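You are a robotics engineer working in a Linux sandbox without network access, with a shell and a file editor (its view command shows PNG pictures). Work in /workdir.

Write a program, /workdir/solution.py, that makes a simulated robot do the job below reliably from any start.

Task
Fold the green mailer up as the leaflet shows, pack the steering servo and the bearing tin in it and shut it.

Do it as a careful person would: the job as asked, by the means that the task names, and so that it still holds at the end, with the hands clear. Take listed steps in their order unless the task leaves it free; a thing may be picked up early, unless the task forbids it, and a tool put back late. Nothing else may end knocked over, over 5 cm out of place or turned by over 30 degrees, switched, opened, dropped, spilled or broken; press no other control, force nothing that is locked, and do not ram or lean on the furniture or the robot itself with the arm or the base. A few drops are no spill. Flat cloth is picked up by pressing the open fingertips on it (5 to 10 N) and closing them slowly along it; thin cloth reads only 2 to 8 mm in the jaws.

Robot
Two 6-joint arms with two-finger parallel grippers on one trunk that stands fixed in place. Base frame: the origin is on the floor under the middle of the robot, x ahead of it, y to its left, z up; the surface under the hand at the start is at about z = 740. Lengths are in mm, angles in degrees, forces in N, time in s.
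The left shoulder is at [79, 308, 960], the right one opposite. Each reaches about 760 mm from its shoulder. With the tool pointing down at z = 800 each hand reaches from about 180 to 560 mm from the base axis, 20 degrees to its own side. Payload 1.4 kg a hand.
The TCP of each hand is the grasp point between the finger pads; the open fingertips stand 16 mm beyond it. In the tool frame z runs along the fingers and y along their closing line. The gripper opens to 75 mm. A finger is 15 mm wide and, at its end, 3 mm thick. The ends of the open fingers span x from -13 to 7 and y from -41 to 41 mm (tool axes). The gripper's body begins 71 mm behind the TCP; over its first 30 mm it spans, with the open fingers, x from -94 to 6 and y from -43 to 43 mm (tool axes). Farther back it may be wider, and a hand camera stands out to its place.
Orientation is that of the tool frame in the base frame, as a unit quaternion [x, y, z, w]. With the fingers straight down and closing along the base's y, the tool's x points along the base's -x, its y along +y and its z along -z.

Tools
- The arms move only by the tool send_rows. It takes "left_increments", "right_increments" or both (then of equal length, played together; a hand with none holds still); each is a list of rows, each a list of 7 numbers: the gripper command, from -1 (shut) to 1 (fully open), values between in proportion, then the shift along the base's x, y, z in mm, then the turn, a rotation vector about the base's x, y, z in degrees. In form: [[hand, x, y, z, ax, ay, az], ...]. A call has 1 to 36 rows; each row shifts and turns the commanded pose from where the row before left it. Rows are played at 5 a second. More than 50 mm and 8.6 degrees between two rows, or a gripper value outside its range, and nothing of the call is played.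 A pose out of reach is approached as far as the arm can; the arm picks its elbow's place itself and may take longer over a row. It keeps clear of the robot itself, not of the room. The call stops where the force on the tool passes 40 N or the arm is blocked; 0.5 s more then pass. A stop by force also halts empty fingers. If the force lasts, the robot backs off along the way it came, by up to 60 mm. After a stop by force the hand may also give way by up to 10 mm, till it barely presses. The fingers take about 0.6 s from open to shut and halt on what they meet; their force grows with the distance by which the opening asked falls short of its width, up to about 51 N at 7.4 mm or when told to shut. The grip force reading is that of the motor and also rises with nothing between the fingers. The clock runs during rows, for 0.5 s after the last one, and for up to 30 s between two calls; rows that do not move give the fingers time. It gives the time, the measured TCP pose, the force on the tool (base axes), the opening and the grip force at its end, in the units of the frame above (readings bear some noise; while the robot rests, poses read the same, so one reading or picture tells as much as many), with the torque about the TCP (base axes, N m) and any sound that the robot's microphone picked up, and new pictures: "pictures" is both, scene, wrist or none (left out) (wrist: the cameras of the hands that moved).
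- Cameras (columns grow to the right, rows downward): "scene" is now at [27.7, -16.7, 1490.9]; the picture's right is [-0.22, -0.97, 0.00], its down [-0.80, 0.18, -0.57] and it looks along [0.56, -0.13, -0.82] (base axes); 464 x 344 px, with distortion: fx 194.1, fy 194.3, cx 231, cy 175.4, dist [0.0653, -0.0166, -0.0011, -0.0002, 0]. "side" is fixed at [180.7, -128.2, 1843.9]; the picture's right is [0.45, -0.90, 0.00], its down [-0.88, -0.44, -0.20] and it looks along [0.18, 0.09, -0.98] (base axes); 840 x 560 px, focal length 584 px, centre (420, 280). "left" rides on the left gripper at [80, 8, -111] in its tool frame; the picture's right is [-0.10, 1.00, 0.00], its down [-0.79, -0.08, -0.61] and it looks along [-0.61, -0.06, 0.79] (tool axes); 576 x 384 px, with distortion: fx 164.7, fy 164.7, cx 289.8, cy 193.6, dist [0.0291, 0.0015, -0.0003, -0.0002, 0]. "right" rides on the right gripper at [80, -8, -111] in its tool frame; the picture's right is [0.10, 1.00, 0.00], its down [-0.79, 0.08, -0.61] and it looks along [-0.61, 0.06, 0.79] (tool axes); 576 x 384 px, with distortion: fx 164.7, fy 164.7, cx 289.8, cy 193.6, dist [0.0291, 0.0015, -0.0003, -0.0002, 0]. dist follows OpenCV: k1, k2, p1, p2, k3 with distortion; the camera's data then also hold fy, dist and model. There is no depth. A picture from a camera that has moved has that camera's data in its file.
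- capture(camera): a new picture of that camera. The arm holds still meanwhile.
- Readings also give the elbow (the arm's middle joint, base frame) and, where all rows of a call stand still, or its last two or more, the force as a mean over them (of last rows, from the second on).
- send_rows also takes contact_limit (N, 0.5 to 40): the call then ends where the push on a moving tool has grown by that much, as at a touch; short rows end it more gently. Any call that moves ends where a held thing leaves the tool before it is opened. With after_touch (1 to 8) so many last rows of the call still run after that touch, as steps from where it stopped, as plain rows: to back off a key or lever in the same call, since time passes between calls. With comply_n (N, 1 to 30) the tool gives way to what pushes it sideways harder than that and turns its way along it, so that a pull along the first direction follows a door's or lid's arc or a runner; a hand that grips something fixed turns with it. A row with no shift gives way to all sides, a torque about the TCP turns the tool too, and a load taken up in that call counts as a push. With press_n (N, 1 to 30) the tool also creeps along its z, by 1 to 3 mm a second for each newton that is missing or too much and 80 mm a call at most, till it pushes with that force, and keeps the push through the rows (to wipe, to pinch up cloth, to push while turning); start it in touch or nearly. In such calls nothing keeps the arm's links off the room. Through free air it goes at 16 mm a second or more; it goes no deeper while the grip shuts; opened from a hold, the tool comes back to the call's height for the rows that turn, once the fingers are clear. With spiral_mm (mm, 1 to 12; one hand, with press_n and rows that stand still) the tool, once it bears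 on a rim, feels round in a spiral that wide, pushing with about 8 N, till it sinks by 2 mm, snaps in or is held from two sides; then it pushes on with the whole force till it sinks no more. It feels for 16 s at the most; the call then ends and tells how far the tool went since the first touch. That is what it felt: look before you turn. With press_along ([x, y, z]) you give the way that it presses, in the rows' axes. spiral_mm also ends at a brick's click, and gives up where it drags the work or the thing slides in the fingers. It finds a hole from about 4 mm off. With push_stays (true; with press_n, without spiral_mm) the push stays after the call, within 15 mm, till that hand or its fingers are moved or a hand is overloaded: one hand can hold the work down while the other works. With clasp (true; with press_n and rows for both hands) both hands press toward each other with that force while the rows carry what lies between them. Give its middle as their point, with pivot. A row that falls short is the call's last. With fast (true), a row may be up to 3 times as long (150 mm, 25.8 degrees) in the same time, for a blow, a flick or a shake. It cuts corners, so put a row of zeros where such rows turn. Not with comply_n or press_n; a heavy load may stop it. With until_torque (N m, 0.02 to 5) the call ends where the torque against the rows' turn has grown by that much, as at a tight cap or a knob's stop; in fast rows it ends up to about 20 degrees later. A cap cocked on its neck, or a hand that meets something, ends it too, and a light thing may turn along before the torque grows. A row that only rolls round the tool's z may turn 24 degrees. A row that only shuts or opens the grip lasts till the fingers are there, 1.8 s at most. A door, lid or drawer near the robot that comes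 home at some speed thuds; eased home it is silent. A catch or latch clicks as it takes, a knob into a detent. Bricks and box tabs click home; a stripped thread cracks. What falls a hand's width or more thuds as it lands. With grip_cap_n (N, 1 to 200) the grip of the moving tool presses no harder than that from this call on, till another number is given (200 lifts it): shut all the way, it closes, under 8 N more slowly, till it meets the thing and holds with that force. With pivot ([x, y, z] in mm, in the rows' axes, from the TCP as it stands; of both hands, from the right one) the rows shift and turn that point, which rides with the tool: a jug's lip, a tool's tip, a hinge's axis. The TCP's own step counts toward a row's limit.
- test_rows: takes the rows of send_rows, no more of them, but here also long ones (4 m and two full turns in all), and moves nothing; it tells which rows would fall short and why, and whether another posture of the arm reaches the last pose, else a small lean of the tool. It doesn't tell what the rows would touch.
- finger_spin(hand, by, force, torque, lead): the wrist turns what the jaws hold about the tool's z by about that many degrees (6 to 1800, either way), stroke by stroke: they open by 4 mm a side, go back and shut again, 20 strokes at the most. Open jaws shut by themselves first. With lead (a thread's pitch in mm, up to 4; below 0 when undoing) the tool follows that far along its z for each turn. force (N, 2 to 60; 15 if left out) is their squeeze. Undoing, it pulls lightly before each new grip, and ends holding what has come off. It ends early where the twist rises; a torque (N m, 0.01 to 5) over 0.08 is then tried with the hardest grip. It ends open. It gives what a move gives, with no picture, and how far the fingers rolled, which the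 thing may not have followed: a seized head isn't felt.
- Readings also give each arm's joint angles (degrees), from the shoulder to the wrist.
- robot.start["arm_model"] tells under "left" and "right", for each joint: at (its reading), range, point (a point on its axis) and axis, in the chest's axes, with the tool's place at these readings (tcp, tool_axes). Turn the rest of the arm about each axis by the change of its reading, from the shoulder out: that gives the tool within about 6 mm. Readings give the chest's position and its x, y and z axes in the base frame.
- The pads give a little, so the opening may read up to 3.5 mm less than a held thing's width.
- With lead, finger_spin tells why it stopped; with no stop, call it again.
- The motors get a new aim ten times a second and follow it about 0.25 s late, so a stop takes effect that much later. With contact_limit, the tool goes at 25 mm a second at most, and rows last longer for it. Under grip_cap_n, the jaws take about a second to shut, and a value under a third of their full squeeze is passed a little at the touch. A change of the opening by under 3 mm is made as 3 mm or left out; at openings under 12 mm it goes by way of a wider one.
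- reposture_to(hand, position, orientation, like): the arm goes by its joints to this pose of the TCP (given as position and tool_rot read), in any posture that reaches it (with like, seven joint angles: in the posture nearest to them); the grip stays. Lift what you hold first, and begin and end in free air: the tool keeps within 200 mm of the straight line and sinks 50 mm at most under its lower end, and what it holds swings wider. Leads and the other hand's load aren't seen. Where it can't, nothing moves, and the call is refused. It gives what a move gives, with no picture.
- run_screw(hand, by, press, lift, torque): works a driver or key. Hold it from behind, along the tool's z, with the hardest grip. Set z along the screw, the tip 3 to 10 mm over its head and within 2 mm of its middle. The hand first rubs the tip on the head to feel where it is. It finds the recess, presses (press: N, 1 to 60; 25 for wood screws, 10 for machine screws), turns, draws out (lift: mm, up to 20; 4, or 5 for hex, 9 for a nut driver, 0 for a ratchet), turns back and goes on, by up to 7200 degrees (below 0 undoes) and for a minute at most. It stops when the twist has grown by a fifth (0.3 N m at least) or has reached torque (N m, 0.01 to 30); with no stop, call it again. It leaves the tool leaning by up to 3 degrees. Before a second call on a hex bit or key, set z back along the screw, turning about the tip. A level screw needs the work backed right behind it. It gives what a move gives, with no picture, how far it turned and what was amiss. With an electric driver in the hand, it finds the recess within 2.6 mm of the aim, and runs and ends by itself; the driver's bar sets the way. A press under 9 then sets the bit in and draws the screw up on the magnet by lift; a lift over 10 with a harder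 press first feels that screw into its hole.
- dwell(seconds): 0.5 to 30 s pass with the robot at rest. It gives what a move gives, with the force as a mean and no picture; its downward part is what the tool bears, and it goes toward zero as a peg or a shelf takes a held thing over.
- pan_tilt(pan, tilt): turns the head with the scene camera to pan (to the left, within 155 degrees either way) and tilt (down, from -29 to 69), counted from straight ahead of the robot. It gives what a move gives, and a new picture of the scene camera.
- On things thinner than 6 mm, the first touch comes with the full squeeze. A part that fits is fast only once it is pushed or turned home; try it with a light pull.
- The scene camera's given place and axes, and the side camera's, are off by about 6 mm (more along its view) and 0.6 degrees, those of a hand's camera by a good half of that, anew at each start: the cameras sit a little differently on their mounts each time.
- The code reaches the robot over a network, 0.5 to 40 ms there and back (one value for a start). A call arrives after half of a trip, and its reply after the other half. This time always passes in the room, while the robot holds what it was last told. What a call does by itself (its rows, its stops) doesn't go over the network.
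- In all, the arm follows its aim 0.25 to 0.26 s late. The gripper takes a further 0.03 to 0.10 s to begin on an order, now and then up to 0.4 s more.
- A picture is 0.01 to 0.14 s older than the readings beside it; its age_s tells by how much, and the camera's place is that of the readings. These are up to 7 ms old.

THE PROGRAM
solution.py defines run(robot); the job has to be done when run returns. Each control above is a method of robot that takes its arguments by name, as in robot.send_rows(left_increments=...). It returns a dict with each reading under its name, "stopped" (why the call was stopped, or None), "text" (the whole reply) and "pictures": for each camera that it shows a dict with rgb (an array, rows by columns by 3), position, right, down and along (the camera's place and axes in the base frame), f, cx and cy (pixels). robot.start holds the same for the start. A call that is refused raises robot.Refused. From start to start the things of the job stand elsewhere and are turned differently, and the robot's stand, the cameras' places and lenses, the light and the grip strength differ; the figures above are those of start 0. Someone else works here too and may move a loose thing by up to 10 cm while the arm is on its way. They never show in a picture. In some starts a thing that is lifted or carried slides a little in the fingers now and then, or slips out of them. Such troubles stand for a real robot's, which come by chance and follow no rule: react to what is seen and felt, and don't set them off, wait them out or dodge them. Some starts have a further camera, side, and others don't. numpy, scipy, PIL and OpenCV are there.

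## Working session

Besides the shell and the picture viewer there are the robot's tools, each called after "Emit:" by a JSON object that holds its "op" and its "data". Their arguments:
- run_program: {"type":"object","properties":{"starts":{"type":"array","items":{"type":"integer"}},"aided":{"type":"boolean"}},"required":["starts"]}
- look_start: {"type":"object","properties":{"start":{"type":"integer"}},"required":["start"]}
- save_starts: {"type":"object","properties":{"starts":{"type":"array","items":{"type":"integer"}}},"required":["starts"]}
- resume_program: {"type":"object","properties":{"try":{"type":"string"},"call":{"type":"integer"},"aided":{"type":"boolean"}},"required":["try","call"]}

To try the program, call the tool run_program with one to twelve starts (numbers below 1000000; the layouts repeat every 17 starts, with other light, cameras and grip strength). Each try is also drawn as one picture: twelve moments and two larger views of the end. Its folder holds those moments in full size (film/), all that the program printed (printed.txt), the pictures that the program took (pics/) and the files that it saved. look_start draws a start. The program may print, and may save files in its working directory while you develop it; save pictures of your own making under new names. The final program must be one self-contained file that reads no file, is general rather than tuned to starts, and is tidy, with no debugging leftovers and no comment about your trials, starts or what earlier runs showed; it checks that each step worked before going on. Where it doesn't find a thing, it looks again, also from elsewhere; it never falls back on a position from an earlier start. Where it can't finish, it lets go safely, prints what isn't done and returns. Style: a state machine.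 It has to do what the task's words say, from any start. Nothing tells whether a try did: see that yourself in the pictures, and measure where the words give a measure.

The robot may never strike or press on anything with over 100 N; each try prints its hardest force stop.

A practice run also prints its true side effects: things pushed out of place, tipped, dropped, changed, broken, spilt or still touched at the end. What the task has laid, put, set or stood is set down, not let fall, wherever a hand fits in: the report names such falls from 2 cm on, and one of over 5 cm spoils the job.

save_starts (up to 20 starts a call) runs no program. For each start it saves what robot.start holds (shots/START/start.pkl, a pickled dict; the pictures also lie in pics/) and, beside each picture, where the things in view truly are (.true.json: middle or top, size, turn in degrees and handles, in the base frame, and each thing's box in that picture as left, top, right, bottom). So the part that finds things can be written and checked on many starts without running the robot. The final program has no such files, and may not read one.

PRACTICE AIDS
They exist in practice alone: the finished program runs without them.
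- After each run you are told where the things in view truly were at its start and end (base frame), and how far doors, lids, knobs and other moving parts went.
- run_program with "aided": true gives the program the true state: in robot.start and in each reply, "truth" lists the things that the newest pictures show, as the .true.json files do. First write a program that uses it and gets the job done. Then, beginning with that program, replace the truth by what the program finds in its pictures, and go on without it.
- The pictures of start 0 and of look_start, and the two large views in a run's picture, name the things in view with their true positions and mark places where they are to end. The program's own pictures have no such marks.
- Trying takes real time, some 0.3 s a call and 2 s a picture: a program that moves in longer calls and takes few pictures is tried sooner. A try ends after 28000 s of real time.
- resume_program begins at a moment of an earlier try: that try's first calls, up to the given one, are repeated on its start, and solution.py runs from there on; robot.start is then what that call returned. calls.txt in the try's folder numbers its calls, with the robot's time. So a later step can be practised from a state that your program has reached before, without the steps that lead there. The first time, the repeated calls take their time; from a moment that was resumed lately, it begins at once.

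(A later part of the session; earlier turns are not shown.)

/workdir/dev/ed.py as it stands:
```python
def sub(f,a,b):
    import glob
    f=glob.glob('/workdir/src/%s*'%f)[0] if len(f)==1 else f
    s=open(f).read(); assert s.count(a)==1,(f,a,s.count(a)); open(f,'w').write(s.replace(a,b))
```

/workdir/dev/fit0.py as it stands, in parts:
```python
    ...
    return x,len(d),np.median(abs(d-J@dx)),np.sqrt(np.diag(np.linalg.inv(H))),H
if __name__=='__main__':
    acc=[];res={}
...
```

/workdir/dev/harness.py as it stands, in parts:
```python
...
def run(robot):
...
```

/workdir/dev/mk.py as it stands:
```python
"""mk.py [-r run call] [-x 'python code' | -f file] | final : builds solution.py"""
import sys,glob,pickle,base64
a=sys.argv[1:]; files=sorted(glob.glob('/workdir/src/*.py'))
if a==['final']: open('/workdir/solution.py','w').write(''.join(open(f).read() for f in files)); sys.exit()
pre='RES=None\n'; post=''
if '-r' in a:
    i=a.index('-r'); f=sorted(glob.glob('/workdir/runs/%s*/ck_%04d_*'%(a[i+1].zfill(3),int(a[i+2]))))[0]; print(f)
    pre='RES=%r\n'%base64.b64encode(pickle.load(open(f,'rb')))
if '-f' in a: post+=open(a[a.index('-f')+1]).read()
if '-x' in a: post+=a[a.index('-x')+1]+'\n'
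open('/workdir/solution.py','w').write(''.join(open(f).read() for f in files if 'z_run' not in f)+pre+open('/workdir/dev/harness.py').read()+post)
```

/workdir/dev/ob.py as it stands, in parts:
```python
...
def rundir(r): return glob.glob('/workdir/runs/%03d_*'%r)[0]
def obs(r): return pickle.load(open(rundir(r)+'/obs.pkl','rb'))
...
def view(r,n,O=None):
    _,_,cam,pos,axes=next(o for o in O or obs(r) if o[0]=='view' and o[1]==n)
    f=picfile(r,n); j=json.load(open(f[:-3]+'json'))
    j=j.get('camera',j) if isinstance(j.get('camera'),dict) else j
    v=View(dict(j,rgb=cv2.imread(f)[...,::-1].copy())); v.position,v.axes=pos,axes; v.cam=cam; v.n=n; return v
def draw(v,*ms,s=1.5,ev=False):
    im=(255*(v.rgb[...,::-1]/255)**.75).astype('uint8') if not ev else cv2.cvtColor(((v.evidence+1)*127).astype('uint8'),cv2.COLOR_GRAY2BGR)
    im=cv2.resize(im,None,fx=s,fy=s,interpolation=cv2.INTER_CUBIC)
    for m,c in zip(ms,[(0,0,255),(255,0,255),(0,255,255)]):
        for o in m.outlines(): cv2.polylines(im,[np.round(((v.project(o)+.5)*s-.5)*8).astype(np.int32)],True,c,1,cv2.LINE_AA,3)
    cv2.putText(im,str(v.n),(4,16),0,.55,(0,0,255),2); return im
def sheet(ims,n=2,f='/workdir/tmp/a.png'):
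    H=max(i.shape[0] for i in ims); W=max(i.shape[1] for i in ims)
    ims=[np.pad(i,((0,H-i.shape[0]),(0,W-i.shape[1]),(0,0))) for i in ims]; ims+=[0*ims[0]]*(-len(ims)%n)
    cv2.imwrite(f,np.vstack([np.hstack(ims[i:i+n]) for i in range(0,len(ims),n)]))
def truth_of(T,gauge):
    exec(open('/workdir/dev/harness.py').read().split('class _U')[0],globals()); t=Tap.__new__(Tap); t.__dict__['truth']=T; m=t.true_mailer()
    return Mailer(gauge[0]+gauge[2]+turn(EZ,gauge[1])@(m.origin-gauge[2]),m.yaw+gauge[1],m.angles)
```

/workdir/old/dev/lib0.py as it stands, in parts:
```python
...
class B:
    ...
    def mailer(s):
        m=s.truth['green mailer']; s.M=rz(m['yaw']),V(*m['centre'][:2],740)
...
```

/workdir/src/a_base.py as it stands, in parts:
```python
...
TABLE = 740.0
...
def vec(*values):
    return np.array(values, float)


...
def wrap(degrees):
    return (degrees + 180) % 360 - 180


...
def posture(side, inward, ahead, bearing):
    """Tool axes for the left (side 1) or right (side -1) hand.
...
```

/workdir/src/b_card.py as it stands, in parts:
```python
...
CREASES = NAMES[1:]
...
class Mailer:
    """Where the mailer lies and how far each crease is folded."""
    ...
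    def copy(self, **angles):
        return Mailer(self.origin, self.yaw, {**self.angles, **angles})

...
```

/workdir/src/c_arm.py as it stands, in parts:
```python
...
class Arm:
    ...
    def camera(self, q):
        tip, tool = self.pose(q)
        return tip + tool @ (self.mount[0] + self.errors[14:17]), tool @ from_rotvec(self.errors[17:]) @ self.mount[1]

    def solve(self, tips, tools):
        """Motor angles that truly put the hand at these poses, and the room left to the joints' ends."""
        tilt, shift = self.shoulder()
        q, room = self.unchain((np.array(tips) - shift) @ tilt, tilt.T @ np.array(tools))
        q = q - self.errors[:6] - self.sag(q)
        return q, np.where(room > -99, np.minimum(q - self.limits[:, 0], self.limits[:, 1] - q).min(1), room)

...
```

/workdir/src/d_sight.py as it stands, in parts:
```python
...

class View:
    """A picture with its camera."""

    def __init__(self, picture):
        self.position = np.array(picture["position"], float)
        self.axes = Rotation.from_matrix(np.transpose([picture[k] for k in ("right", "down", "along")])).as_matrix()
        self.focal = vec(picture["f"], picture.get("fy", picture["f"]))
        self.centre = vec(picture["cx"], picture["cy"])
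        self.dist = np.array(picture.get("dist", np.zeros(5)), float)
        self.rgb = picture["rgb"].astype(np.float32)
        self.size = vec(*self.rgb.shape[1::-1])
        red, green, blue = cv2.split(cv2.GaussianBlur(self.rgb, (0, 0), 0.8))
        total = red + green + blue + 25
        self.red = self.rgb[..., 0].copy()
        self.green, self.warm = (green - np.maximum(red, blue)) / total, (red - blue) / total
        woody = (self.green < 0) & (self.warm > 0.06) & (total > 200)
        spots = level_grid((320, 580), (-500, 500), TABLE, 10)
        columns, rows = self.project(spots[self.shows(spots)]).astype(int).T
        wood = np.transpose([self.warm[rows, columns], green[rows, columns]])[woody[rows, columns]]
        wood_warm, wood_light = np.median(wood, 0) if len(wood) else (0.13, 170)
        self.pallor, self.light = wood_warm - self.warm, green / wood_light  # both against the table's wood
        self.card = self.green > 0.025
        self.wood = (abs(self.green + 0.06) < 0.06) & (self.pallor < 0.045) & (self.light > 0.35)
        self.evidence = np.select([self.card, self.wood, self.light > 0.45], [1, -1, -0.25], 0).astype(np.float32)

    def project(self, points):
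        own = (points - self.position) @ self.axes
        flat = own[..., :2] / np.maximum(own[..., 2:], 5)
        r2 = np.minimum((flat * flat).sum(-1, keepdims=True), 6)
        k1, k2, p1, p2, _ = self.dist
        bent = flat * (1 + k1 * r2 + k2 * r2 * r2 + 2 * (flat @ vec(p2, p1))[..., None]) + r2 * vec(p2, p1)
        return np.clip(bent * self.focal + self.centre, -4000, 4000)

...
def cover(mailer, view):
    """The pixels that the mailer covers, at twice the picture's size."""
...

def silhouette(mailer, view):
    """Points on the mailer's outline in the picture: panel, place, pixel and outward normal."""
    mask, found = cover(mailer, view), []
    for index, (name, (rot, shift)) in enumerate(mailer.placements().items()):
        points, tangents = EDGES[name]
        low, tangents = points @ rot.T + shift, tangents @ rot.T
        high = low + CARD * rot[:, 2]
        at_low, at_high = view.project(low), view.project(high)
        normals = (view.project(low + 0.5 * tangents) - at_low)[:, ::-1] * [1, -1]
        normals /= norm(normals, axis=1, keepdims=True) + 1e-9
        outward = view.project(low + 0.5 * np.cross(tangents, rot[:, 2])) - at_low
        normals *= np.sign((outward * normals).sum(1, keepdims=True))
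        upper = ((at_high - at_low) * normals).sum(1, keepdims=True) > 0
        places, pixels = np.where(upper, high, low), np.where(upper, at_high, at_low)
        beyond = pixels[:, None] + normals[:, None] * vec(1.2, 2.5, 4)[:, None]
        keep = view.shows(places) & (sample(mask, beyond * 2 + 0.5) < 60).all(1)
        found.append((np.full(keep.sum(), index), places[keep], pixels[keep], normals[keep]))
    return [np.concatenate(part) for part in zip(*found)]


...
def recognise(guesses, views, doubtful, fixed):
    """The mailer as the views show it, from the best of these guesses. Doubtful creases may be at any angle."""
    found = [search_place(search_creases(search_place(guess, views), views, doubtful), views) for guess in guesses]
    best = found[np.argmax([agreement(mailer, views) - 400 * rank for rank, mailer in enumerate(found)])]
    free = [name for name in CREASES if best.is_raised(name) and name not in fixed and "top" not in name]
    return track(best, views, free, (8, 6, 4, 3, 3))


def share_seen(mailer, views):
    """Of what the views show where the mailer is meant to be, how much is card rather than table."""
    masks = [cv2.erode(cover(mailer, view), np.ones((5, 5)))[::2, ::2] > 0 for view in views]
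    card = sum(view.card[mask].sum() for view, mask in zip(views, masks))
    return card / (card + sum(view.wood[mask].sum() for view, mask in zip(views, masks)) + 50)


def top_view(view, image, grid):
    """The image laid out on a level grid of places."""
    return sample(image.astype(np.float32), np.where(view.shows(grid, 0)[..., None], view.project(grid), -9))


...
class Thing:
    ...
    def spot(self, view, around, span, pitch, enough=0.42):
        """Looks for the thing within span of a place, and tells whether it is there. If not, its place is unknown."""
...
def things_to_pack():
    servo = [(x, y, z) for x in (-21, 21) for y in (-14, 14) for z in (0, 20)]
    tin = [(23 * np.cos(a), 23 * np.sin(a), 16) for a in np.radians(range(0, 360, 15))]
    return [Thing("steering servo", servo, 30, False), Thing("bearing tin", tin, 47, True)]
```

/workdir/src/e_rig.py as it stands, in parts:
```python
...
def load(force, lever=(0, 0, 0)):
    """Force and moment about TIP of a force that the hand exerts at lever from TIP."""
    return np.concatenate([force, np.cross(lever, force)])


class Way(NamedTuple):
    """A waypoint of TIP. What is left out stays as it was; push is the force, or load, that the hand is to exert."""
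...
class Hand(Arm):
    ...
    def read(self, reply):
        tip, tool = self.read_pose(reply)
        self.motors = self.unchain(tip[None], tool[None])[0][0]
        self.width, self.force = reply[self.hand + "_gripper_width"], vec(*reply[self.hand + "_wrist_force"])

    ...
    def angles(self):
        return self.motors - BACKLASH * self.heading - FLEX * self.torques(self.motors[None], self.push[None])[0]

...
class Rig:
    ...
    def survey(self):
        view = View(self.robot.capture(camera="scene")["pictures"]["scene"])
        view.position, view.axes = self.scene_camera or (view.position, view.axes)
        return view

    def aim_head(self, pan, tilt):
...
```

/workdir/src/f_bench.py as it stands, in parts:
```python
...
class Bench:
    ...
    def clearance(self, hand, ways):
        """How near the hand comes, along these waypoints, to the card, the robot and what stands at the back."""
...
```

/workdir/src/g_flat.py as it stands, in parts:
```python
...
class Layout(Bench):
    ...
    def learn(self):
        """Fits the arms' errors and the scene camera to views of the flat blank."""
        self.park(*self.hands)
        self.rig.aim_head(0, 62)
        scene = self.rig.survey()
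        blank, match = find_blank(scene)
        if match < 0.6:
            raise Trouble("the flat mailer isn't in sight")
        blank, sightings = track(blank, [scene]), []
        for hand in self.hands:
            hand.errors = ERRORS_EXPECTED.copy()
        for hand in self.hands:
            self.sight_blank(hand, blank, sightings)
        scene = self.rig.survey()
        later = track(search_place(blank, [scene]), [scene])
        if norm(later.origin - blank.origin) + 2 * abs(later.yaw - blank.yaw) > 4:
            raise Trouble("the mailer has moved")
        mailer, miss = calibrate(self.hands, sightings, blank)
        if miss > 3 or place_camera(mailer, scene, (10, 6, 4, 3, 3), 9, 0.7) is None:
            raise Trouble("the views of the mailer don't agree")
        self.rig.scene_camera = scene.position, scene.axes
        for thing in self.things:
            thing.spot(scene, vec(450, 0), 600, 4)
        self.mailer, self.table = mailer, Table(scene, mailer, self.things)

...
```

```bash
cd /workdir && cat runs/062_start3/log.txt; echo; cat runs/062_start5/log.txt
```

```text
0 learn
    spot 42 steer 600 0.66 (422,344) e(-6,-1) 5
    spot 42 beari 600 0.76 (386,-256) e(1,0)
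    table 185.0 630.0
    gauge [-0.6  0.3  0.1] 0.4
     (305,51) -63 e(0,0) 0.0 
     (306,51) -63 e(0,-0) -0.0 
46 clear steering servo
    spot 54 steer 10 0.80 (425,349) e(-2,4) 5
     (306,51) -63 e(0,-0) -0.1 
64 clear bearing tin
    spot 72 beari 10 0.88 (383,-257) e(-1,-1)
     (306,51) -63 e(0,-0) -0.0 
82 slide
     (357,-12) -61 e(-0,-0) -0.4 
94 spin
     (335,-4) -7 e(-1,1) -0.1 
116 slide
     (364,3) -5 e(-1,0) -0.5 
127 crack_front
     (364,7) -5 e(-1,0) -0.8  front=14(-1)
143 fold_front
     (364,6) -5 e(-1,0) -0.7  front=85(+2) feR=-6(-0) feL=-6(+5)
162 crack_back
179 raise_back
     (363,6) -5 e(-1,0) -0.8  back=14(+0)
     (363,5) -5 e(-1,-1) -0.8  back=31(-2)
202 shift 
     (351,-0) -90 e(0,-1) -0.9 
219 fold_back
     (349,1) -90 e(-1,0) -0.4  back=84(+0) lid=6(-0)
235 shift 
     (397,2) -90 e(-0,-1) -0.5  back=81(+0)
251 fold_ears right 
     (399,1) -90 e(0,-1) -0.7  front=77(+1) back=73(+0) feR=84(+6) beR=84(+5)
280 fold_ears left 
     (398,1) -90 e(-0,0) -0.5  feL=86(+4) beL=83(+3)
307 make_side right
     (402,2) -89 e(1,0) -0.3  front=84(+1) oR=19(+1) wL=1(-5)
    342 heard click, click
     (399,2) -88 e(-0,-1) -0.8  front=88(+2) back=88(+1) oR=90(+0) tR=81(-0) iR=98(+1) feR=90(+0) beR=90(+0)
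349 make_side left
     (398,0) -90 e(0,-2) 0.0  oL=20(-1)
    384 heard click, click
     (396,2) -90 e(0,-0) -0.8  oL=90(+0) tL=81(-0) iL=98(+1) feL=90(+0) beL=90(+0)
391 fold_wing right
     (396,1) -90 e(0,-1) -0.9  lid=4(+2) wR=86(+0)
411 fold_wing left
     (397,2) -90 e(-0,-0) -0.9  wL=88(+0)
428 pack steering servo
    spot 435 steer 10 0.77 (404,461) e(-3,-1) -4
     (397,2) -90 e(-0,0) -0.8 
    spot 450 steer 75 0.81 (412,27) e(7,-1) -6
452 pack bearing tin
    spot 458 beari 10 0.76 (406,-461) e(-0,-1)
     (397,1) -90 e(-0,-1) -0.8 
    spot 473 steer 75 0.76 (410,28) e(5,0) -6
    spot 473 beari 75 0.66 (398,-28) e(-1,-3)
475 crack_tuck
     (399,1) -91 e(-1,-1) -1.0  tuck=35(+2)
    spot 491 steer 75 0.75 (412,26) e(6,-1) -6
    spot 491 beari 75 0.76 (402,-26) e(2,-0)
493 shut
     (409,10) -91 e(-0,0) -0.5  back=91(-2) lid=91(-3) tuck=88(+2) wR=89(-1)
524 END done

0 learn
    spot 42 steer 600 0.69 (326,384) e(-8,0) 4
    spot 42 beari 600 0.74 (350,-260) e(-3,-2)
    table 180.0 575.0
    gauge [-3.9 -0.   0.3] 0.0
     (261,93) -96 e(0,0) 0.0 
     (262,94) -96 e(0,1) -0.1 
46 clear steering servo
    spot 52 steer 10 0.84 (327,385) e(-3,1) 0
     (262,93) -96 e(1,0) -0.0 
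62 clear bearing tin
    spot 69 beari 10 0.92 (349,-259) e(-0,-1)
     (262,93) -96 e(1,0) -0.1 
79 slide
     (291,-6) -97 e(-0,0) 0.4 
92 spin
     (286,-8) -116 e(1,-1) 0.0 
110 spin
     (296,-53) -176 e(1,-1) -0.2 
131 slide
     (348,7) -177 e(-0,-1) -0.2 
142 crack_front
     (348,-1) -176 e(-1,-1) -0.5  front=12(-1)
157 fold_front
     (349,-2) -177 e(-0,-1) 0.1  front=85(+2) feR=-4(-1) feL=-4(-1)
175 crack_back
192 raise_back
     (349,-1) -177 e(-0,0) -0.0  front=82(+3) back=13(+0)
     (349,-2) -177 e(-0,-1) 0.0  back=32(-2)
212 shift 
     (325,-4) -89 e(1,-1) -0.2  back=29(-1) tuck=1(-7)
230 fold_back
     (324,-3) -89 e(-1,0) -0.1  back=84(+0) lid=4(-0)
247 shift 
     (396,-2) -90 e(0,-0) 0.4  front=85(+1) back=80(+1) wL=1(-6)
260 fold_ears right 
     (397,-3) -90 e(0,-1) 0.3  front=76(+1) back=73(+1) feR=85(+6) beR=84(+4) wR=0(-6) wL=1(-7)
285 fold_ears left 
     (396,-3) -90 e(0,-1) 0.4  lid=4(+5) wR=0(-6) feL=86(+5) beL=85(+3) wL=1(-8)
310 make_side right
     (401,-2) -88 e(2,1) -0.1  front=85(+0) lid=4(+7) oR=20(+1) wR=0(-8) wL=1(-9)
    345 heard click, click
     (399,-4) -88 e(-0,-1) -0.6  front=88(+2) back=88(+1) oR=90(+0) tR=80(+1) iR=99(-0) feR=90(+0) beR=90(+0)
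352 make_side left
     (401,-2) -89 e(1,-3) 0.3  oL=22(-2)
    385 heard click, click
     (399,-1) -89 e(0,-1) -0.3  oL=90(+0) tL=80(+1) iL=99(+0) feL=90(+0) beL=90(+0)
392 fold_wing right
     (400,-1) -89 e(0,-1) -0.4  tuck=-1(+10) wR=87(+0)
409 fold_wing left
     (400,-1) -89 e(1,-1) -0.3  wL=90(+0)
429 pack steering servo
    spot 436 steer 10 0.81 (397,455) e(-3,-2) -3
    spot 439 steer 10 0.79 (395,455) e(-5,-2) 1
     (400,-1) -89 e(1,-1) -0.3 
    spot 452 steer 75 0.81 (415,24) e(7,-2) -1
454 pack bearing tin
    spot 462 beari 10 0.85 (403,-462) e(-1,-1)
     (399,-1) -89 e(0,-2) -0.4 
    spot 478 steer 75 0.56 (418,26) e(10,-1) -1
    spot 478 beari 75 0.59 (406,-26) e(2,-2)
480 crack_tuck
     (400,-1) -89 e(-0,-0) -0.3  lid=1(+0) tuck=37(-37)
    spot 495 steer 75 0.61 (417,24) e(8,-3) -9
    spot 495 beari 75 0.57 (407,-26) e(2,-2)
497 crack_tuck
  !! 506 crack_tuck: the tuck flap isn't in the jaws
506 recover
     (401,-2) -89 e(0,-1) -0.2  tuck=38(-38)
    spot 511 steer 75 0.64 (418,25) e(8,-2) -1
    spot 511 beari 75 0.67 (408,-27) e(2,-2)
513 crack_tuck
  !! 522 crack_tuck: the tuck flap isn't in the jaws
522 recover
     (401,-2) -89 e(1,-1) 0.2  tuck=38(-38)
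    spot 527 steer 75 0.66 (418,23) e(9,-4) -9
    spot 527 beari 75 0.62 (408,-27) e(3,-3)
529 crack_tuck
  !! 541 crack_tuck: the tuck flap isn't in the jaws
541 recover
    543 recover>park>withdraw in row 15 (right hand): the arm was blocked; the commanded pose is now t
  !! 543 recover: stopped in row 15 (right hand): the arm was blocked; the commanded pose is now the measured one
543 recover
546 END inspect
```

```bash
cd /workdir && cat dev/reobs.py dev/ob.py dev/lg.py dev/load.py
```

```text
"""reobs.py run [n..]: replays observe/confirm calls"""
exec(open('/workdir/dev/ob.py').read())
r=int(sys.argv[1]); O=obs(r); want=list(map(int,sys.argv[2:])); ims=[]
def ab(c): return c.replace('front_ear','fe').replace('back_ear','be').replace('outer','o').replace('inner','i').replace('wing','w').replace('top','t')
for o in O:
    if want and o[1] not in want: continue
    if o[0]=='confirm':
        v=view(r,o[1],O); m=Mailer(*o[2]); f=search_place(m,[v]); print(o[1],'confirm',f.origin-m.origin,'%.1f gain %.0f of %.0f'%(f.yaw-m.yaw,agreement(f,[v])-agreement(m,[v]),agreement(m,[v]))); ims.append(draw(v,m,f,s=1))
    if o[0]=='observe':
        vs=[view(r,n,O) for n in range(o[1]-o[2]+1,o[1]+1)]; t0=time.process_time(); f=recognise([Mailer(*g) for g in o[3]],vs,*o[6]); dt=time.process_time()-t0
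        t=truth_of(o[4],o[5]) if 'green mailer' in o[4] else Mailer(*o[3][0])
        print(o[1],'observe %.1fs share %.3f'%(dt,share_seen(f,vs)),f.origin-t.origin,'%.1f'%wrap(f.yaw-t.yaw),'score-truth %.0f'%(agreement(f,vs)-agreement(t,vs)),' '.join('%s=%.0f(%+.0f)'%(ab(c),t.angles[c],f.angles[c]-t.angles[c]) for c in CREASES if abs(f.angles[c]-t.angles[c])>3))
        ims+=[draw(v,f,s=1.24 if v.cam=='scene' else 1) for v in vs]
if want: sheet(ims,3)
exec(open('/workdir/dev/load.py').read())
import json
def rundir(r): return glob.glob('/workdir/runs/%03d_*'%r)[0]
def obs(r): return pickle.load(open(rundir(r)+'/obs.pkl','rb'))
def base(r):
    L=pickle.load(open(rundir(r)+'/log.pkl','rb')); return L[0]['n']
_P={}
def picfile(r,n):
    if r not in _P:
        L=pickle.load(open(rundir(r)+'/log.pkl','rb')); ns=[l['n'] for l in L if l['name'] in('capture','pan_tilt')]
        fs=sorted(glob.glob(rundir(r)+'/pics/*.png'),key=lambda f:int(f.split('/')[-1].split('_')[0])); _P[r]=dict(zip(ns[::-1],fs[::-1]))
    return _P[r][n]
def view(r,n,O=None):
    _,_,cam,pos,axes=next(o for o in O or obs(r) if o[0]=='view' and o[1]==n)
    f=picfile(r,n); j=json.load(open(f[:-3]+'json'))
    j=j.get('camera',j) if isinstance(j.get('camera'),dict) else j
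    v=View(dict(j,rgb=cv2.imread(f)[...,::-1].copy())); v.position,v.axes=pos,axes; v.cam=cam; v.n=n; return v
def draw(v,*ms,s=1.5,ev=False):
    im=(255*(v.rgb[...,::-1]/255)**.75).astype('uint8') if not ev else cv2.cvtColor(((v.evidence+1)*127).astype('uint8'),cv2.COLOR_GRAY2BGR)
    im=cv2.resize(im,None,fx=s,fy=s,interpolation=cv2.INTER_CUBIC)
    for m,c in zip(ms,[(0,0,255),(255,0,255),(0,255,255)]):
        for o in m.outlines(): cv2.polylines(im,[np.round(((v.project(o)+.5)*s-.5)*8).astype(np.int32)],True,c,1,cv2.LINE_AA,3)
    cv2.putText(im,str(v.n),(4,16),0,.55,(0,0,255),2); return im
def sheet(ims,n=2,f='/workdir/tmp/a.png'):
    H=max(i.shape[0] for i in ims); W=max(i.shape[1] for i in ims)
    ims=[np.pad(i,((0,H-i.shape[0]),(0,W-i.shape[1]),(0,0))) for i in ims]; ims+=[0*ims[0]]*(-len(ims)%n)
    cv2.imwrite(f,np.vstack([np.hstack(ims[i:i+n]) for i in range(0,len(ims),n)]))
def truth_of(T,gauge):
    exec(open('/workdir/dev/harness.py').read().split('class _U')[0],globals()); t=Tap.__new__(Tap); t.__dict__['truth']=T; m=t.true_mailer()
    return Mailer(gauge[0]+gauge[2]+turn(EZ,gauge[1])@(m.origin-gauge[2]),m.yaw+gauge[1],m.angles)
"""lg.py run hand first last"""
import sys,glob,pickle,numpy as np
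L=pickle.load(open(glob.glob('/workdir/runs/%03d_*'%int(sys.argv[1]))[0]+'/log.pkl','rb')); h=sys.argv[2]
for l in L:
    r=l['r']
    if int(sys.argv[3])<=l['n']<=int(sys.argv[4]) and h+'_position' in r: print(l['n'],l['name'][:4],r['time'],r[h+'_position'],'F',r[h+'_wrist_force'],'T',r[h+'_wrist_torque'],'w',r[h+'_gripper_width'],'g',r[h+'_grasp_force'],{k:v for k,v in r.items() if 'sound' in k or 'hear' in k},(r['stopped'] or '')[:50])
import glob,pickle,sys,time
for f in sorted(glob.glob('/workdir/src/*.py')): exec(compile(open(f).read(),f,'exec'))
np.set_printoptions(precision=1,suppress=True,linewidth=170)
def shot(n): return pickle.load(open(f'/workdir/shots/{n}/start.pkl','rb'))
def things(n):
    import json; o={}
    for f in glob.glob(f'/workdir/shots/{n}/pics/*.true.json'):
        for t in json.load(open(f))['things']: o[t['name']]=t
    return o
```

View /workdir/runs/062_start2/film.png

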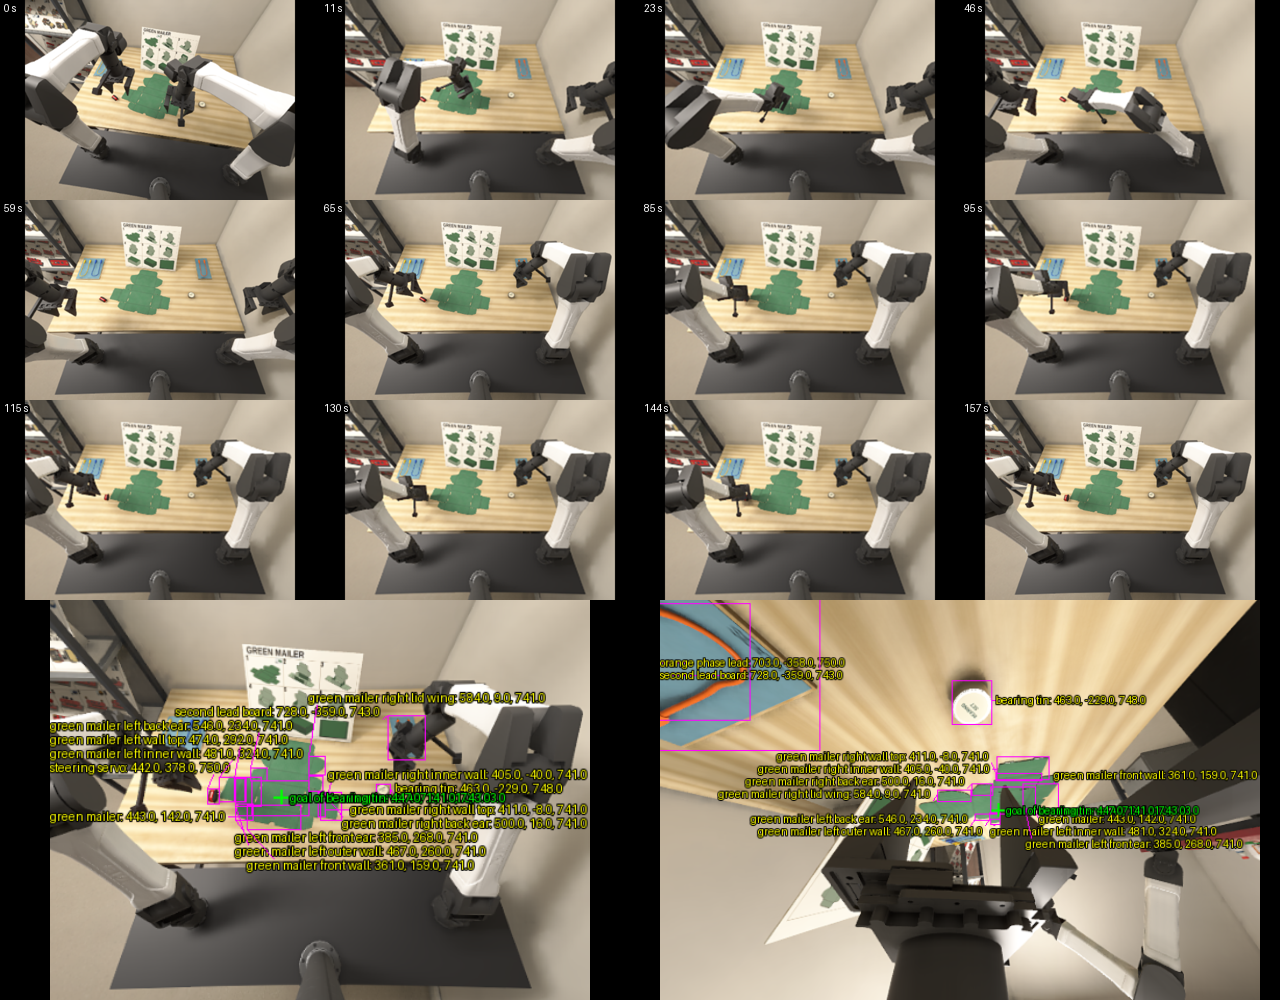

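```bash
cd /workdir && exec 2>&1; python3 - <<'E'
exec(open('/workdir/dev/ed.py').read())
sub('/workdir/dev/ob.py',"def rundir(r): return glob.glob('/workdir/runs/%03d_*'%r)[0]","def rundir(r):\n    a=str(r).split('.'); return glob.glob('/workdir/runs/%s_%s'%(a[0].zfill(3),'start'+a[1] if a[1:] else '*'))[0]")
sub('/workdir/dev/reobs.py',"r=int(sys.argv[1])","r=sys.argv[1]")
sub('/workdir/dev/lg.py',"L=pickle.load(open(glob.glob('/workdir/runs/%03d_*'%int(sys.argv[1]))[0]+'/log.pkl','rb'))","a=sys.argv[1].split('.'); L=pickle.load(open(glob.glob('/workdir/runs/%s_%s'%(a[0].zfill(3),'start'+a[1] if a[1:] else '*'))[0]+'/log.pkl','rb'))")
sub('/workdir/dev/mk.py',"f=sorted(glob.glob('/workdir/runs/%s*/ck_%04d_*'%(a[i+1].zfill(3),int(a[i+2]))))[0]","r=a[i+1].split('.'); f=sorted(glob.glob('/workdir/runs/%s_%s/ck_%04d_*'%(r[0].zfill(3),'start'+r[1] if r[1:] else '*',int(a[i+2]))))[0]")
E
cat >> dev/ob.py <<'E'
def ck(r,n=None):
    import types,zlib,io
    mod=types.ModuleType('sol'); sys.modules['sol']=mod
    for c in (Job,Rig,Hand,Mailer,Way,Thing,Table): setattr(mod,c.__name__,c)
    f=sorted(glob.glob(rundir(r)+('/ck_*' if n is None else '/ck_%04d_*'%n)))[0]
    return pickle.loads(zlib.decompress(pickle.load(open(f,'rb'))))[3]
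E
cat > tmp/t1.py <<'E'
exec(open('/workdir/dev/ob.py').read())
ims=[]
for r in sys.argv[1:]:
    job=ck(r); O=obs(r); n=[o for o in O if o[0]=='spot'][0][1]; v=view(r,n,O); t=job.table
    top=np.dstack([top_view(v,v.rgb[...,c],t.grid) for c in (2,1,0)]).astype('uint8')
    room=cv2.cvtColor(np.clip(t.room*2+40*(t.room>0),0,255).astype('uint8'),cv2.COLOR_GRAY2BGR)
    ims+=[cv2.resize(i[::-1,::-1],None,fx=2,fy=2) for i in (top,room)]
sheet(ims,2)
E
python3 tmp/t1.py 62.2 62.0 && cp tmp/a.png tmp/b.png && python3 dev/reobs.py 62.5 495 478
```

```text
Traceback (most recent call last):
  File "/workdir/dev/reobs.py", line 14, in <module>
    if want: sheet(ims,3)
             ~~~~~^^^^^^^
  File "<string>", line 26, in sheet
ValueError: max() iterable argument is empty
```

View /workdir/tmp/b.png

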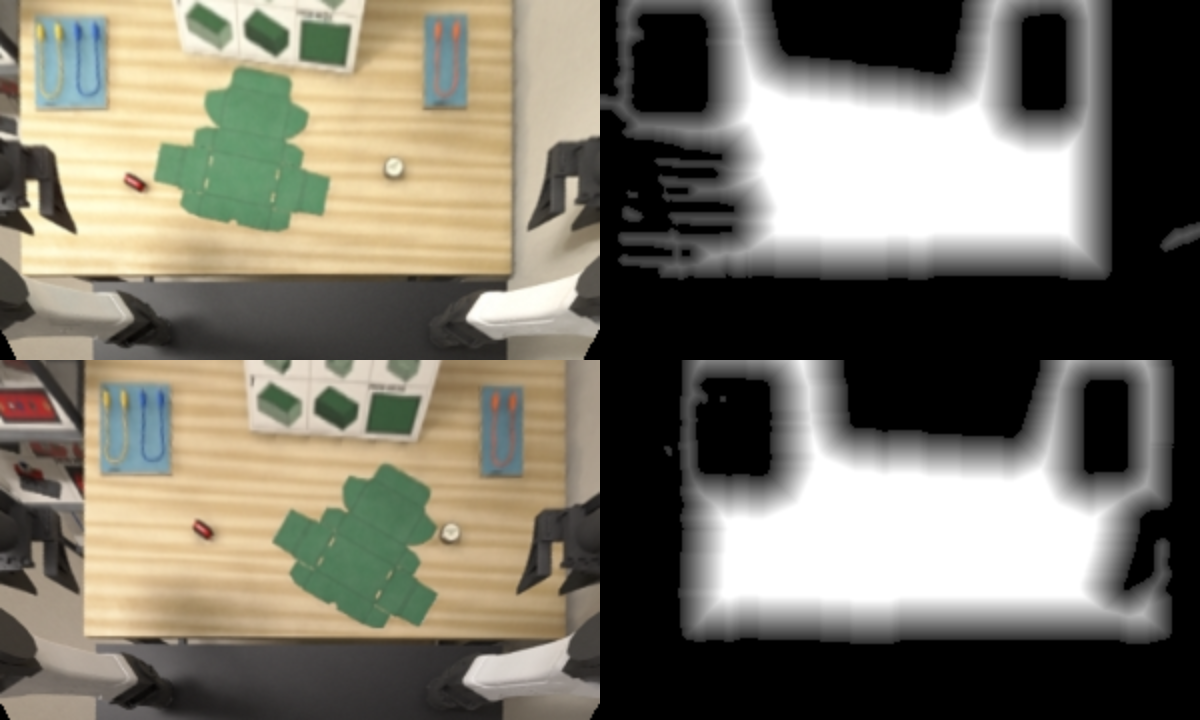

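```bash
cd /workdir && exec 2>&1; cat > tmp/t2.py <<'E'
exec(open('/workdir/dev/ob.py').read())
np.set_printoptions(precision=3)
r='62.2'; O=obs(r); v=view(r,32,O)
for p in [(400,0+-100),(400,-400),(300,450),(350,480),(380,500),(400,520),(480,480),(510,500),(300,600),(466,-228),(760,30)]:
    c,rw=v.project(vec(*p,740)).astype(int); print(p,v.rgb[rw,c],'%.3f %.3f %.3f %.2f'%(v.green[rw,c],v.warm[rw,c],v.pallor[rw,c],v.light[rw,c]))
print([o[1] for o in obs('62.5') if o[0]=='observe'][-8:])
E
python3 tmp/t2.py
```

```text
(400, -100) [227. 200. 148.] -0.045 0.130 -0.011 0.98
(400, -400) [232. 206. 159.] -0.041 0.118 0.001 1.00
(300, 450) [251. 233. 185.] -0.026 0.096 0.023 1.13
(350, 480) [251. 232. 181.] -0.027 0.101 0.018 1.13
(380, 500) [255. 253. 218.] -0.003 0.051 0.068 1.23
(400, 520) [253. 237. 188.] -0.021 0.089 0.030 1.15
(480, 480) [253. 240. 192.] -0.017 0.084 0.035 1.17
(510, 500) [255. 247. 207.] -0.010 0.066 0.053 1.20
(300, 600) [252. 232. 181.] -0.027 0.101 0.018 1.13
(466, -228) [249. 242. 215.] -0.011 0.052 0.067 1.07
(760, 30) [241. 239. 219.] -0.001 0.031 0.088 1.08
[392, 409, 429, 454, 480, 497, 513, 529]
```

```bash
cd /workdir && exec 2>&1; python3 dev/reobs.py 62.5 497 480
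```

```text
480 observe 0.4s share 0.984 [ 0.2 -1.6  0. ] -0.4 score-truth 765 
497 observe 0.7s share 0.974 [-0.4 -0.4  0. ] -0.3 score-truth 1036 tuck=37(-37)
```

View /workdir/tmp/a.png

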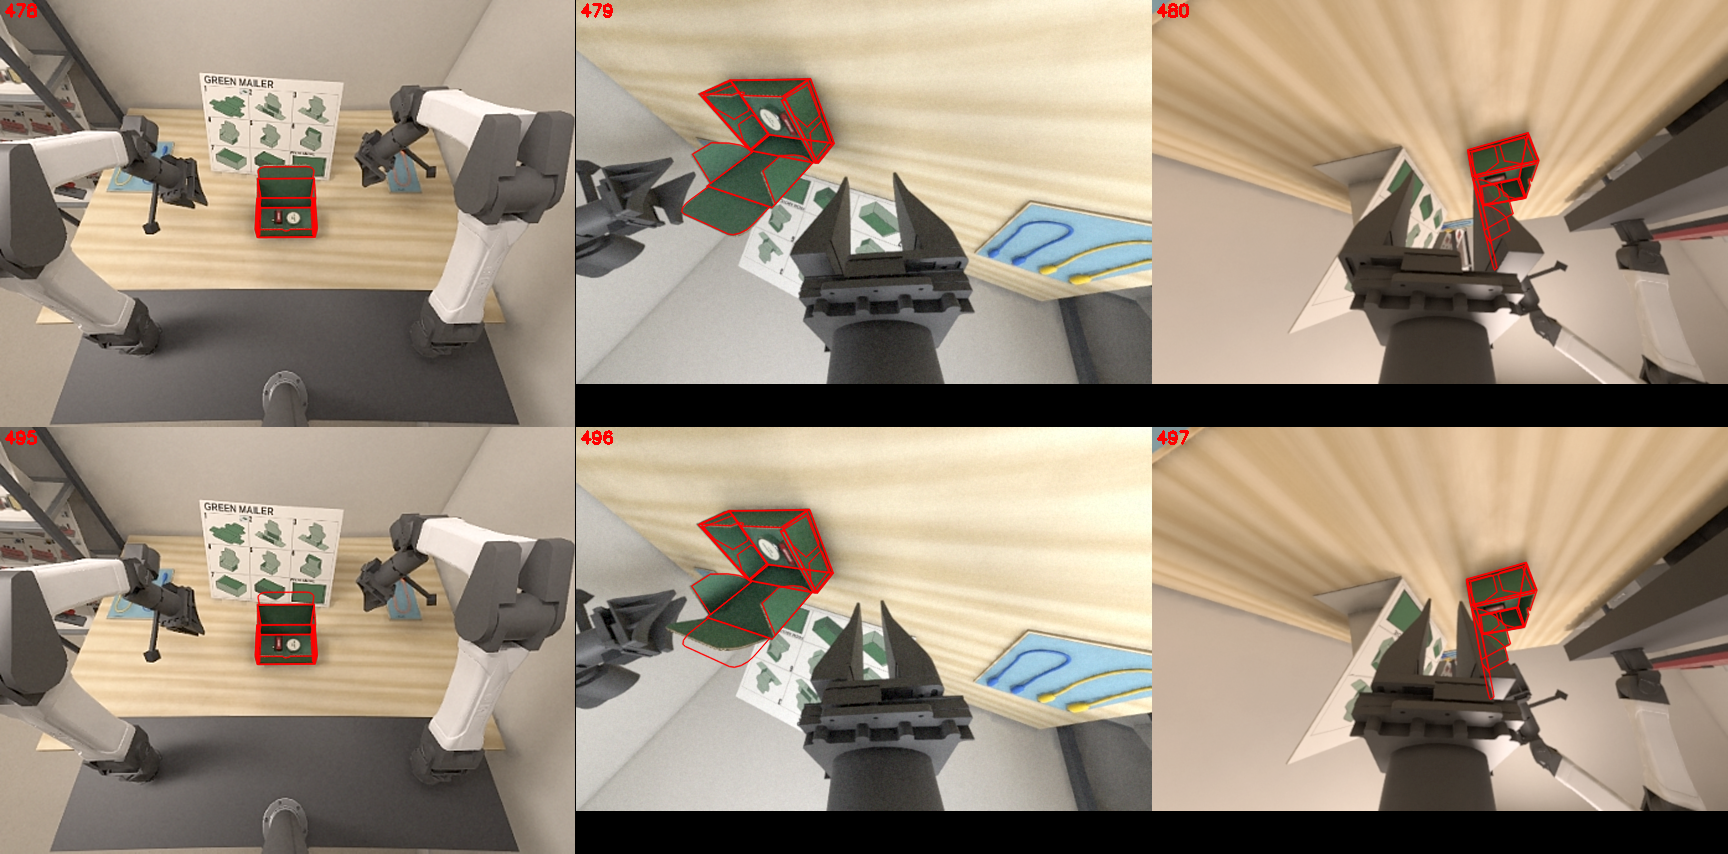

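```bash
cd /workdir && exec 2>&1; cat > dev/reg.py <<'E'
"""reg.py run.. : replays all observe and spot calls, prints errors"""
exec(open('/workdir/dev/ob.py').read())
from multiprocessing import Pool
def ab(c): return c.replace('front_ear','fe').replace('back_ear','be').replace('outer','o').replace('inner','i').replace('wing','w').replace('top','t')
def full_view(r,n,O):
    v=view(r,n,O)
    if v.cam=='scene' and 'decoys_in' in globals():
        if r not in DEC:
            j=ck(r); n0=[o for o in O if o[0]=='spot' and o[4]==600][0][1]; DEC[r]=decoys_in(view(r,n0,O),j.mailer)
        v.ignore(DEC[r])
    return v
DEC={}
def one(r):
    O=obs(r); out=[]; E=[]; S=[]
    for o in O:
        if o[0]=='observe' and 'o' in MODE and 'green mailer' in o[4]:
            vs=[full_view(r,n,O) for n in range(o[1]-o[2]+1,o[1]+1)]; f=recognise([Mailer(*g) for g in o[3]],vs,*o[6]); t=truth_of(o[4],o[5])
            e={c:f.angles[c]-t.angles[c] for c in CREASES}; sh=share_seen(f,vs); E.append([*(f.origin-t.origin)[:2],wrap(f.yaw-t.yaw),*e.values(),sh])
            bad=[c for c in CREASES if abs(e[c])>(14 if 'ear' in c else 7)]
            if bad or norm((f.origin-t.origin)[:2])>4 or sh<.95: out.append('%s %d sh%.2f %s '%(r,o[1],sh,(f.origin-t.origin)[:2])+' '.join('%s=%.0f(%+.0f)'%(ab(c),t.angles[c],e[c]) for c in bad))
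        if o[0]=='spot' and 's' in MODE and o[5]:
            _,n,name,around,span,t,g=o; th=[x for x in things_to_pack() if x.name==name][0]
            ok=th.spot(full_view(r,n,O),around,span,{600:4,250:3,130:2,10:1,75:2}.get(span,2),0.0); e=(th.place-t['centre']-(g or [0])[0])[:2] if ok else vec(99,99)
            S.append((name[:1],span,th.match,norm(e)))
            if th.match<.5 or norm(e)>(13 if span>10 else 7): out.append('%s %d spot %s %d %.2f %s'%(r,n,name[:5],span,th.match,e))
    return out,E,S
MODE=sys.argv[1]; runs=[]
for a in sys.argv[2:]: runs+=[a] if '.' in a else ['%s.%s'%(a,d.split('start')[1]) for d in sorted(glob.glob('/workdir/runs/%03d_*'%int(a)))]
if __name__=='__main__':
    cv2.setNumThreads(1); R=Pool(2).map(one,runs,1)
    for o,_,_ in R: o and print('\n'.join(o[:8]))
    E=np.array([e for _,x,_ in R for e in x]); S=[s for _,_,x in R for s in x]
    if len(E): print(len(E),'rms',' '.join('%s %.1f'%(ab(n),v) for n,v in zip(['x','y','yaw']+CREASES,np.sqrt((E**2).mean(0)))),'share min %.3f'%E[:,-1].min())
    for k in sorted({s[:2] for s in S}): a=np.array([s[2:] for s in S if s[:2]==k]); print(k,len(a),'match %.2f..%.2f err mean %.1f max %.0f'%(a[:,0].min(),a[:,0].mean(),a[:,1].mean(),a[:,1].max()))
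E
export OMP_NUM_THREADS=1 OPENBLAS_NUM_THREADS=1; time python3 dev/reg.py os 62
```

```text
62.2 32 spot steer 600 0.49 [-1. -2.]
62.5 230 sh0.99 [ 1.  -0.9] tuck=1(-7)
62.5 310 sh0.99 [ 0.3 -0.9] wL=1(-8)
62.5 333 sh0.99 [1.5 0.6] lid=4(+7) wR=0(-8) wL=1(-9)
62.5 409 sh0.99 [ 0.4 -1.4] tuck=-1(+10)
62.5 497 sh0.97 [-0.4 -0.4] tuck=37(-37)
62.5 513 sh0.97 [ 0.4 -0.8] tuck=38(-38)
62.5 529 sh0.97 [ 0.8 -0.9] tuck=38(-38)
83 rms x 0.7 y 0.9 yaw 0.5 front 1.2 back 0.8 lid 1.7 tuck 7.4 oR 0.3 tR 0.7 iR 0.4 feR 1.7 beR 1.6 wR 1.7 oL 0.4 tL 0.4 iL 0.4 feL 3.7 beL 2.4 wL 2.2 share min 0.957
('b', 10) 6 match 0.76..0.85 err mean 1.3 max 2
('b', 75) 8 match 0.57..0.67 err mean 2.5 max 4
('b', 130) 6 match 0.74..0.83 err mean 1.9 max 3
('b', 600) 4 match 0.67..0.73 err mean 6.6 max 9
('s', 10) 12 match 0.74..0.78 err mean 4.1 max 6
('s', 75) 11 match 0.56..0.72 err mean 7.5 max 10
('s', 130) 12 match 0.75..0.78 err mean 4.2 max 7
('s', 600) 4 match 0.49..0.62 err mean 5.5 max 12

real	0m41.131s
user	0m59.206s
sys	0m0.596s
```

```bash
cd /workdir && exec 2>&1; cp -r src old/src_062; python3 - <<'E'
exec(open('/workdir/dev/ed.py').read())
sub('d','''        woody = (self.green < 0) & (self.warm > 0.06) & (total > 200)
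''','''        tint = self.warm / washed(green)
        woody = (self.green < 0.01) & (tint > 0.06) & (total > 200)
''')
sub('d','''        wood = np.transpose([self.warm[rows, columns], green[rows, columns]])[woody[rows, columns]]
        wood_warm, wood_light = np.median(wood, 0) if len(wood) else (0.13, 170)
        self.pallor, self.light = wood_warm - self.warm, green / wood_light  # both against the table's wood
        self.card = self.green > 0.025
        self.wood = (abs(self.green + 0.06) < 0.06) & (self.pallor < 0.045) & (self.light > 0.35)
        self.evidence = np.select([self.card, self.wood, self.light > 0.45], [1, -1, -0.25], 0).astype(np.float32)
''','''        wood = np.transpose([tint[rows, columns], green[rows, columns]])[woody[rows, columns]]
        wood_tint, wood_light = np.median(wood, 0) if len(wood) else (0.13, 170)
        self.pallor = wood_tint * washed(cv2.blur(green, (25, 25))) - self.warm
        self.light = green / wood_light  # this and pallor are against the table's wood
        self.card = self.green > 0.025
        self.wood = (abs(self.green + 0.055) < 0.065) & (tint > wood_tint - 0.045) & (self.light > 0.35)
        self.evidence = np.select([self.card, self.wood, self.light > 0.45], [1, -1, LIGHT], 0).astype(np.float32)

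    def ignore(self, decoys):
        """Takes green at these pixels for no sign of the mailer."""
        self.evidence[decoys & self.card] = 0
''')
sub('d','''class View:
''','''LIGHT=-0.25
def washed(brightness):
    """How much of its colour a camera leaves to something this bright."""
    return np.interp(brightness, [215, 235, 255], [1, 0.8, 0.4]).astype(np.float32)


class View:
''')
sub('d','''def silhouette(''','''def decoys_in(view, mailer):
    """Where the view shows green that isn't the mailer, such as the leaflet's drawings."""
    own = cv2.dilate(cover(mailer, view), np.ones((11, 11)))[::2, ::2] > 0
    return cv2.dilate((view.card & ~own).astype(np.uint8), np.ones((3, 3))) > 0


def silhouette(''')
sub('e','''        view.position, view.axes = self.scene_camera or (view.position, view.axes)
        return view
''','''        if self.scene_camera:
            view.position, view.axes, decoys = self.scene_camera
            view.ignore(decoys)
        return view
''')
sub('g','self.rig.scene_camera = scene.position, scene.axes','self.rig.scene_camera = scene.position, scene.axes, decoys_in(scene, mailer)')
E
export OMP_NUM_THREADS=1 OPENBLAS_NUM_THREADS=1; python3 dev/reg.py os 62; sed -i 's/^LIGHT=-0.25/LIGHT=-0.5/' src/d_sight.py; python3 dev/reg.py o 62
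```

```text
62.2 32 spot steer 600 0.49 [-1. -2.]
62.5 230 sh0.98 [ 1.  -0.9] tuck=1(-7)
62.5 310 sh0.99 [ 0.3 -0.9] wL=1(-8)
62.5 333 sh0.99 [1.5 0.6] lid=4(+7) wR=0(-8) wL=1(-9)
62.5 409 sh0.99 [ 0.4 -1.4] tuck=-1(+10)
62.5 429 sh0.98 [ 0.6 -1.2] tuck=-1(+11)
83 rms x 0.7 y 0.9 yaw 0.5 front 1.2 back 0.8 lid 1.7 tuck 2.3 oR 0.3 tR 0.7 iR 0.4 feR 1.7 beR 1.5 wR 1.7 oL 0.4 tL 0.4 iL 0.4 feL 3.7 beL 2.4 wL 2.2 share min 0.956
('b', 10) 6 match 0.82..0.88 err mean 1.3 max 2
('b', 75) 8 match 0.57..0.67 err mean 2.5 max 4
('b', 130) 6 match 0.80..0.86 err mean 1.8 max 2
('b', 600) 4 match 0.67..0.74 err mean 6.6 max 9
('s', 10) 12 match 0.74..0.78 err mean 4.1 max 6
('s', 75) 11 match 0.56..0.72 err mean 7.5 max 10
('s', 130) 12 match 0.75..0.78 err mean 4.2 max 7
('s', 600) 4 match 0.49..0.62 err mean 5.5 max 12
62.0 237 sh0.98 [ 1.5 -0.8] tuck=1(+10)
83 rms x 0.7 y 0.7 yaw 0.5 front 1.2 back 0.8 lid 1.2 tuck 1.6 oR 0.3 tR 0.7 iR 0.4 feR 2.0 beR 1.6 wR 0.8 oL 0.3 tL 0.4 iL 0.4 feL 3.6 beL 2.4 wL 1.4 share min 0.955
```

```bash
cd /workdir && exec 2>&1; sed -i '/^LIGHT=-0.5$/d; s/\[1, -1, LIGHT\]/[1, -1, -0.5]/' src/d_sight.py; cat > tmp/t3.py <<'E'
exec(open('/workdir/dev/ob.py').read())
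r='62.5'; O=obs(r); job=ck(r,497); m=job.mailer.copy(tuck=37); h=job.right; ims=[]
for ahead,out,up,lean in [(70,230,130,(28,5,65)),(95,240,130,(28,5,35)),(85,240,130,(35,10,40)),(70,240,130,(35,20,45)),(60,250,130,(45,5,65)),(90,240,130,(25,-5,45))]:
    v=view(r,497,O); tip=vec(400+ahead,-out,TABLE+up); tool=posture(-1,*lean); q,room=h.solve([tip],[tool]); v.position,v.axes=[p[0] for p in h.camera(q)]
    print(v.position,room,job.clearance(h,[Way(tip,tool)])); ims.append(draw(v,m,s=.9))
sheet(ims,3)
E
python3 tmp/t3.py
```

```text
[ 435.1 -360.8  946.5] [35.1] 79.84672936612606
[ 423.7 -349.1  954.9] [28.1] 30.462998203051825
[ 412.2 -361.7  933.9] [37.1] 50.54307122758371
[ 388.8 -361.8  922.3] [52.8] 81.09361746382262
[ 427.6 -397.9  905.2] [29.7] 83.4083465953031
[ 447.6 -355.4  965.2] [12.4] 24.976444265339637
```

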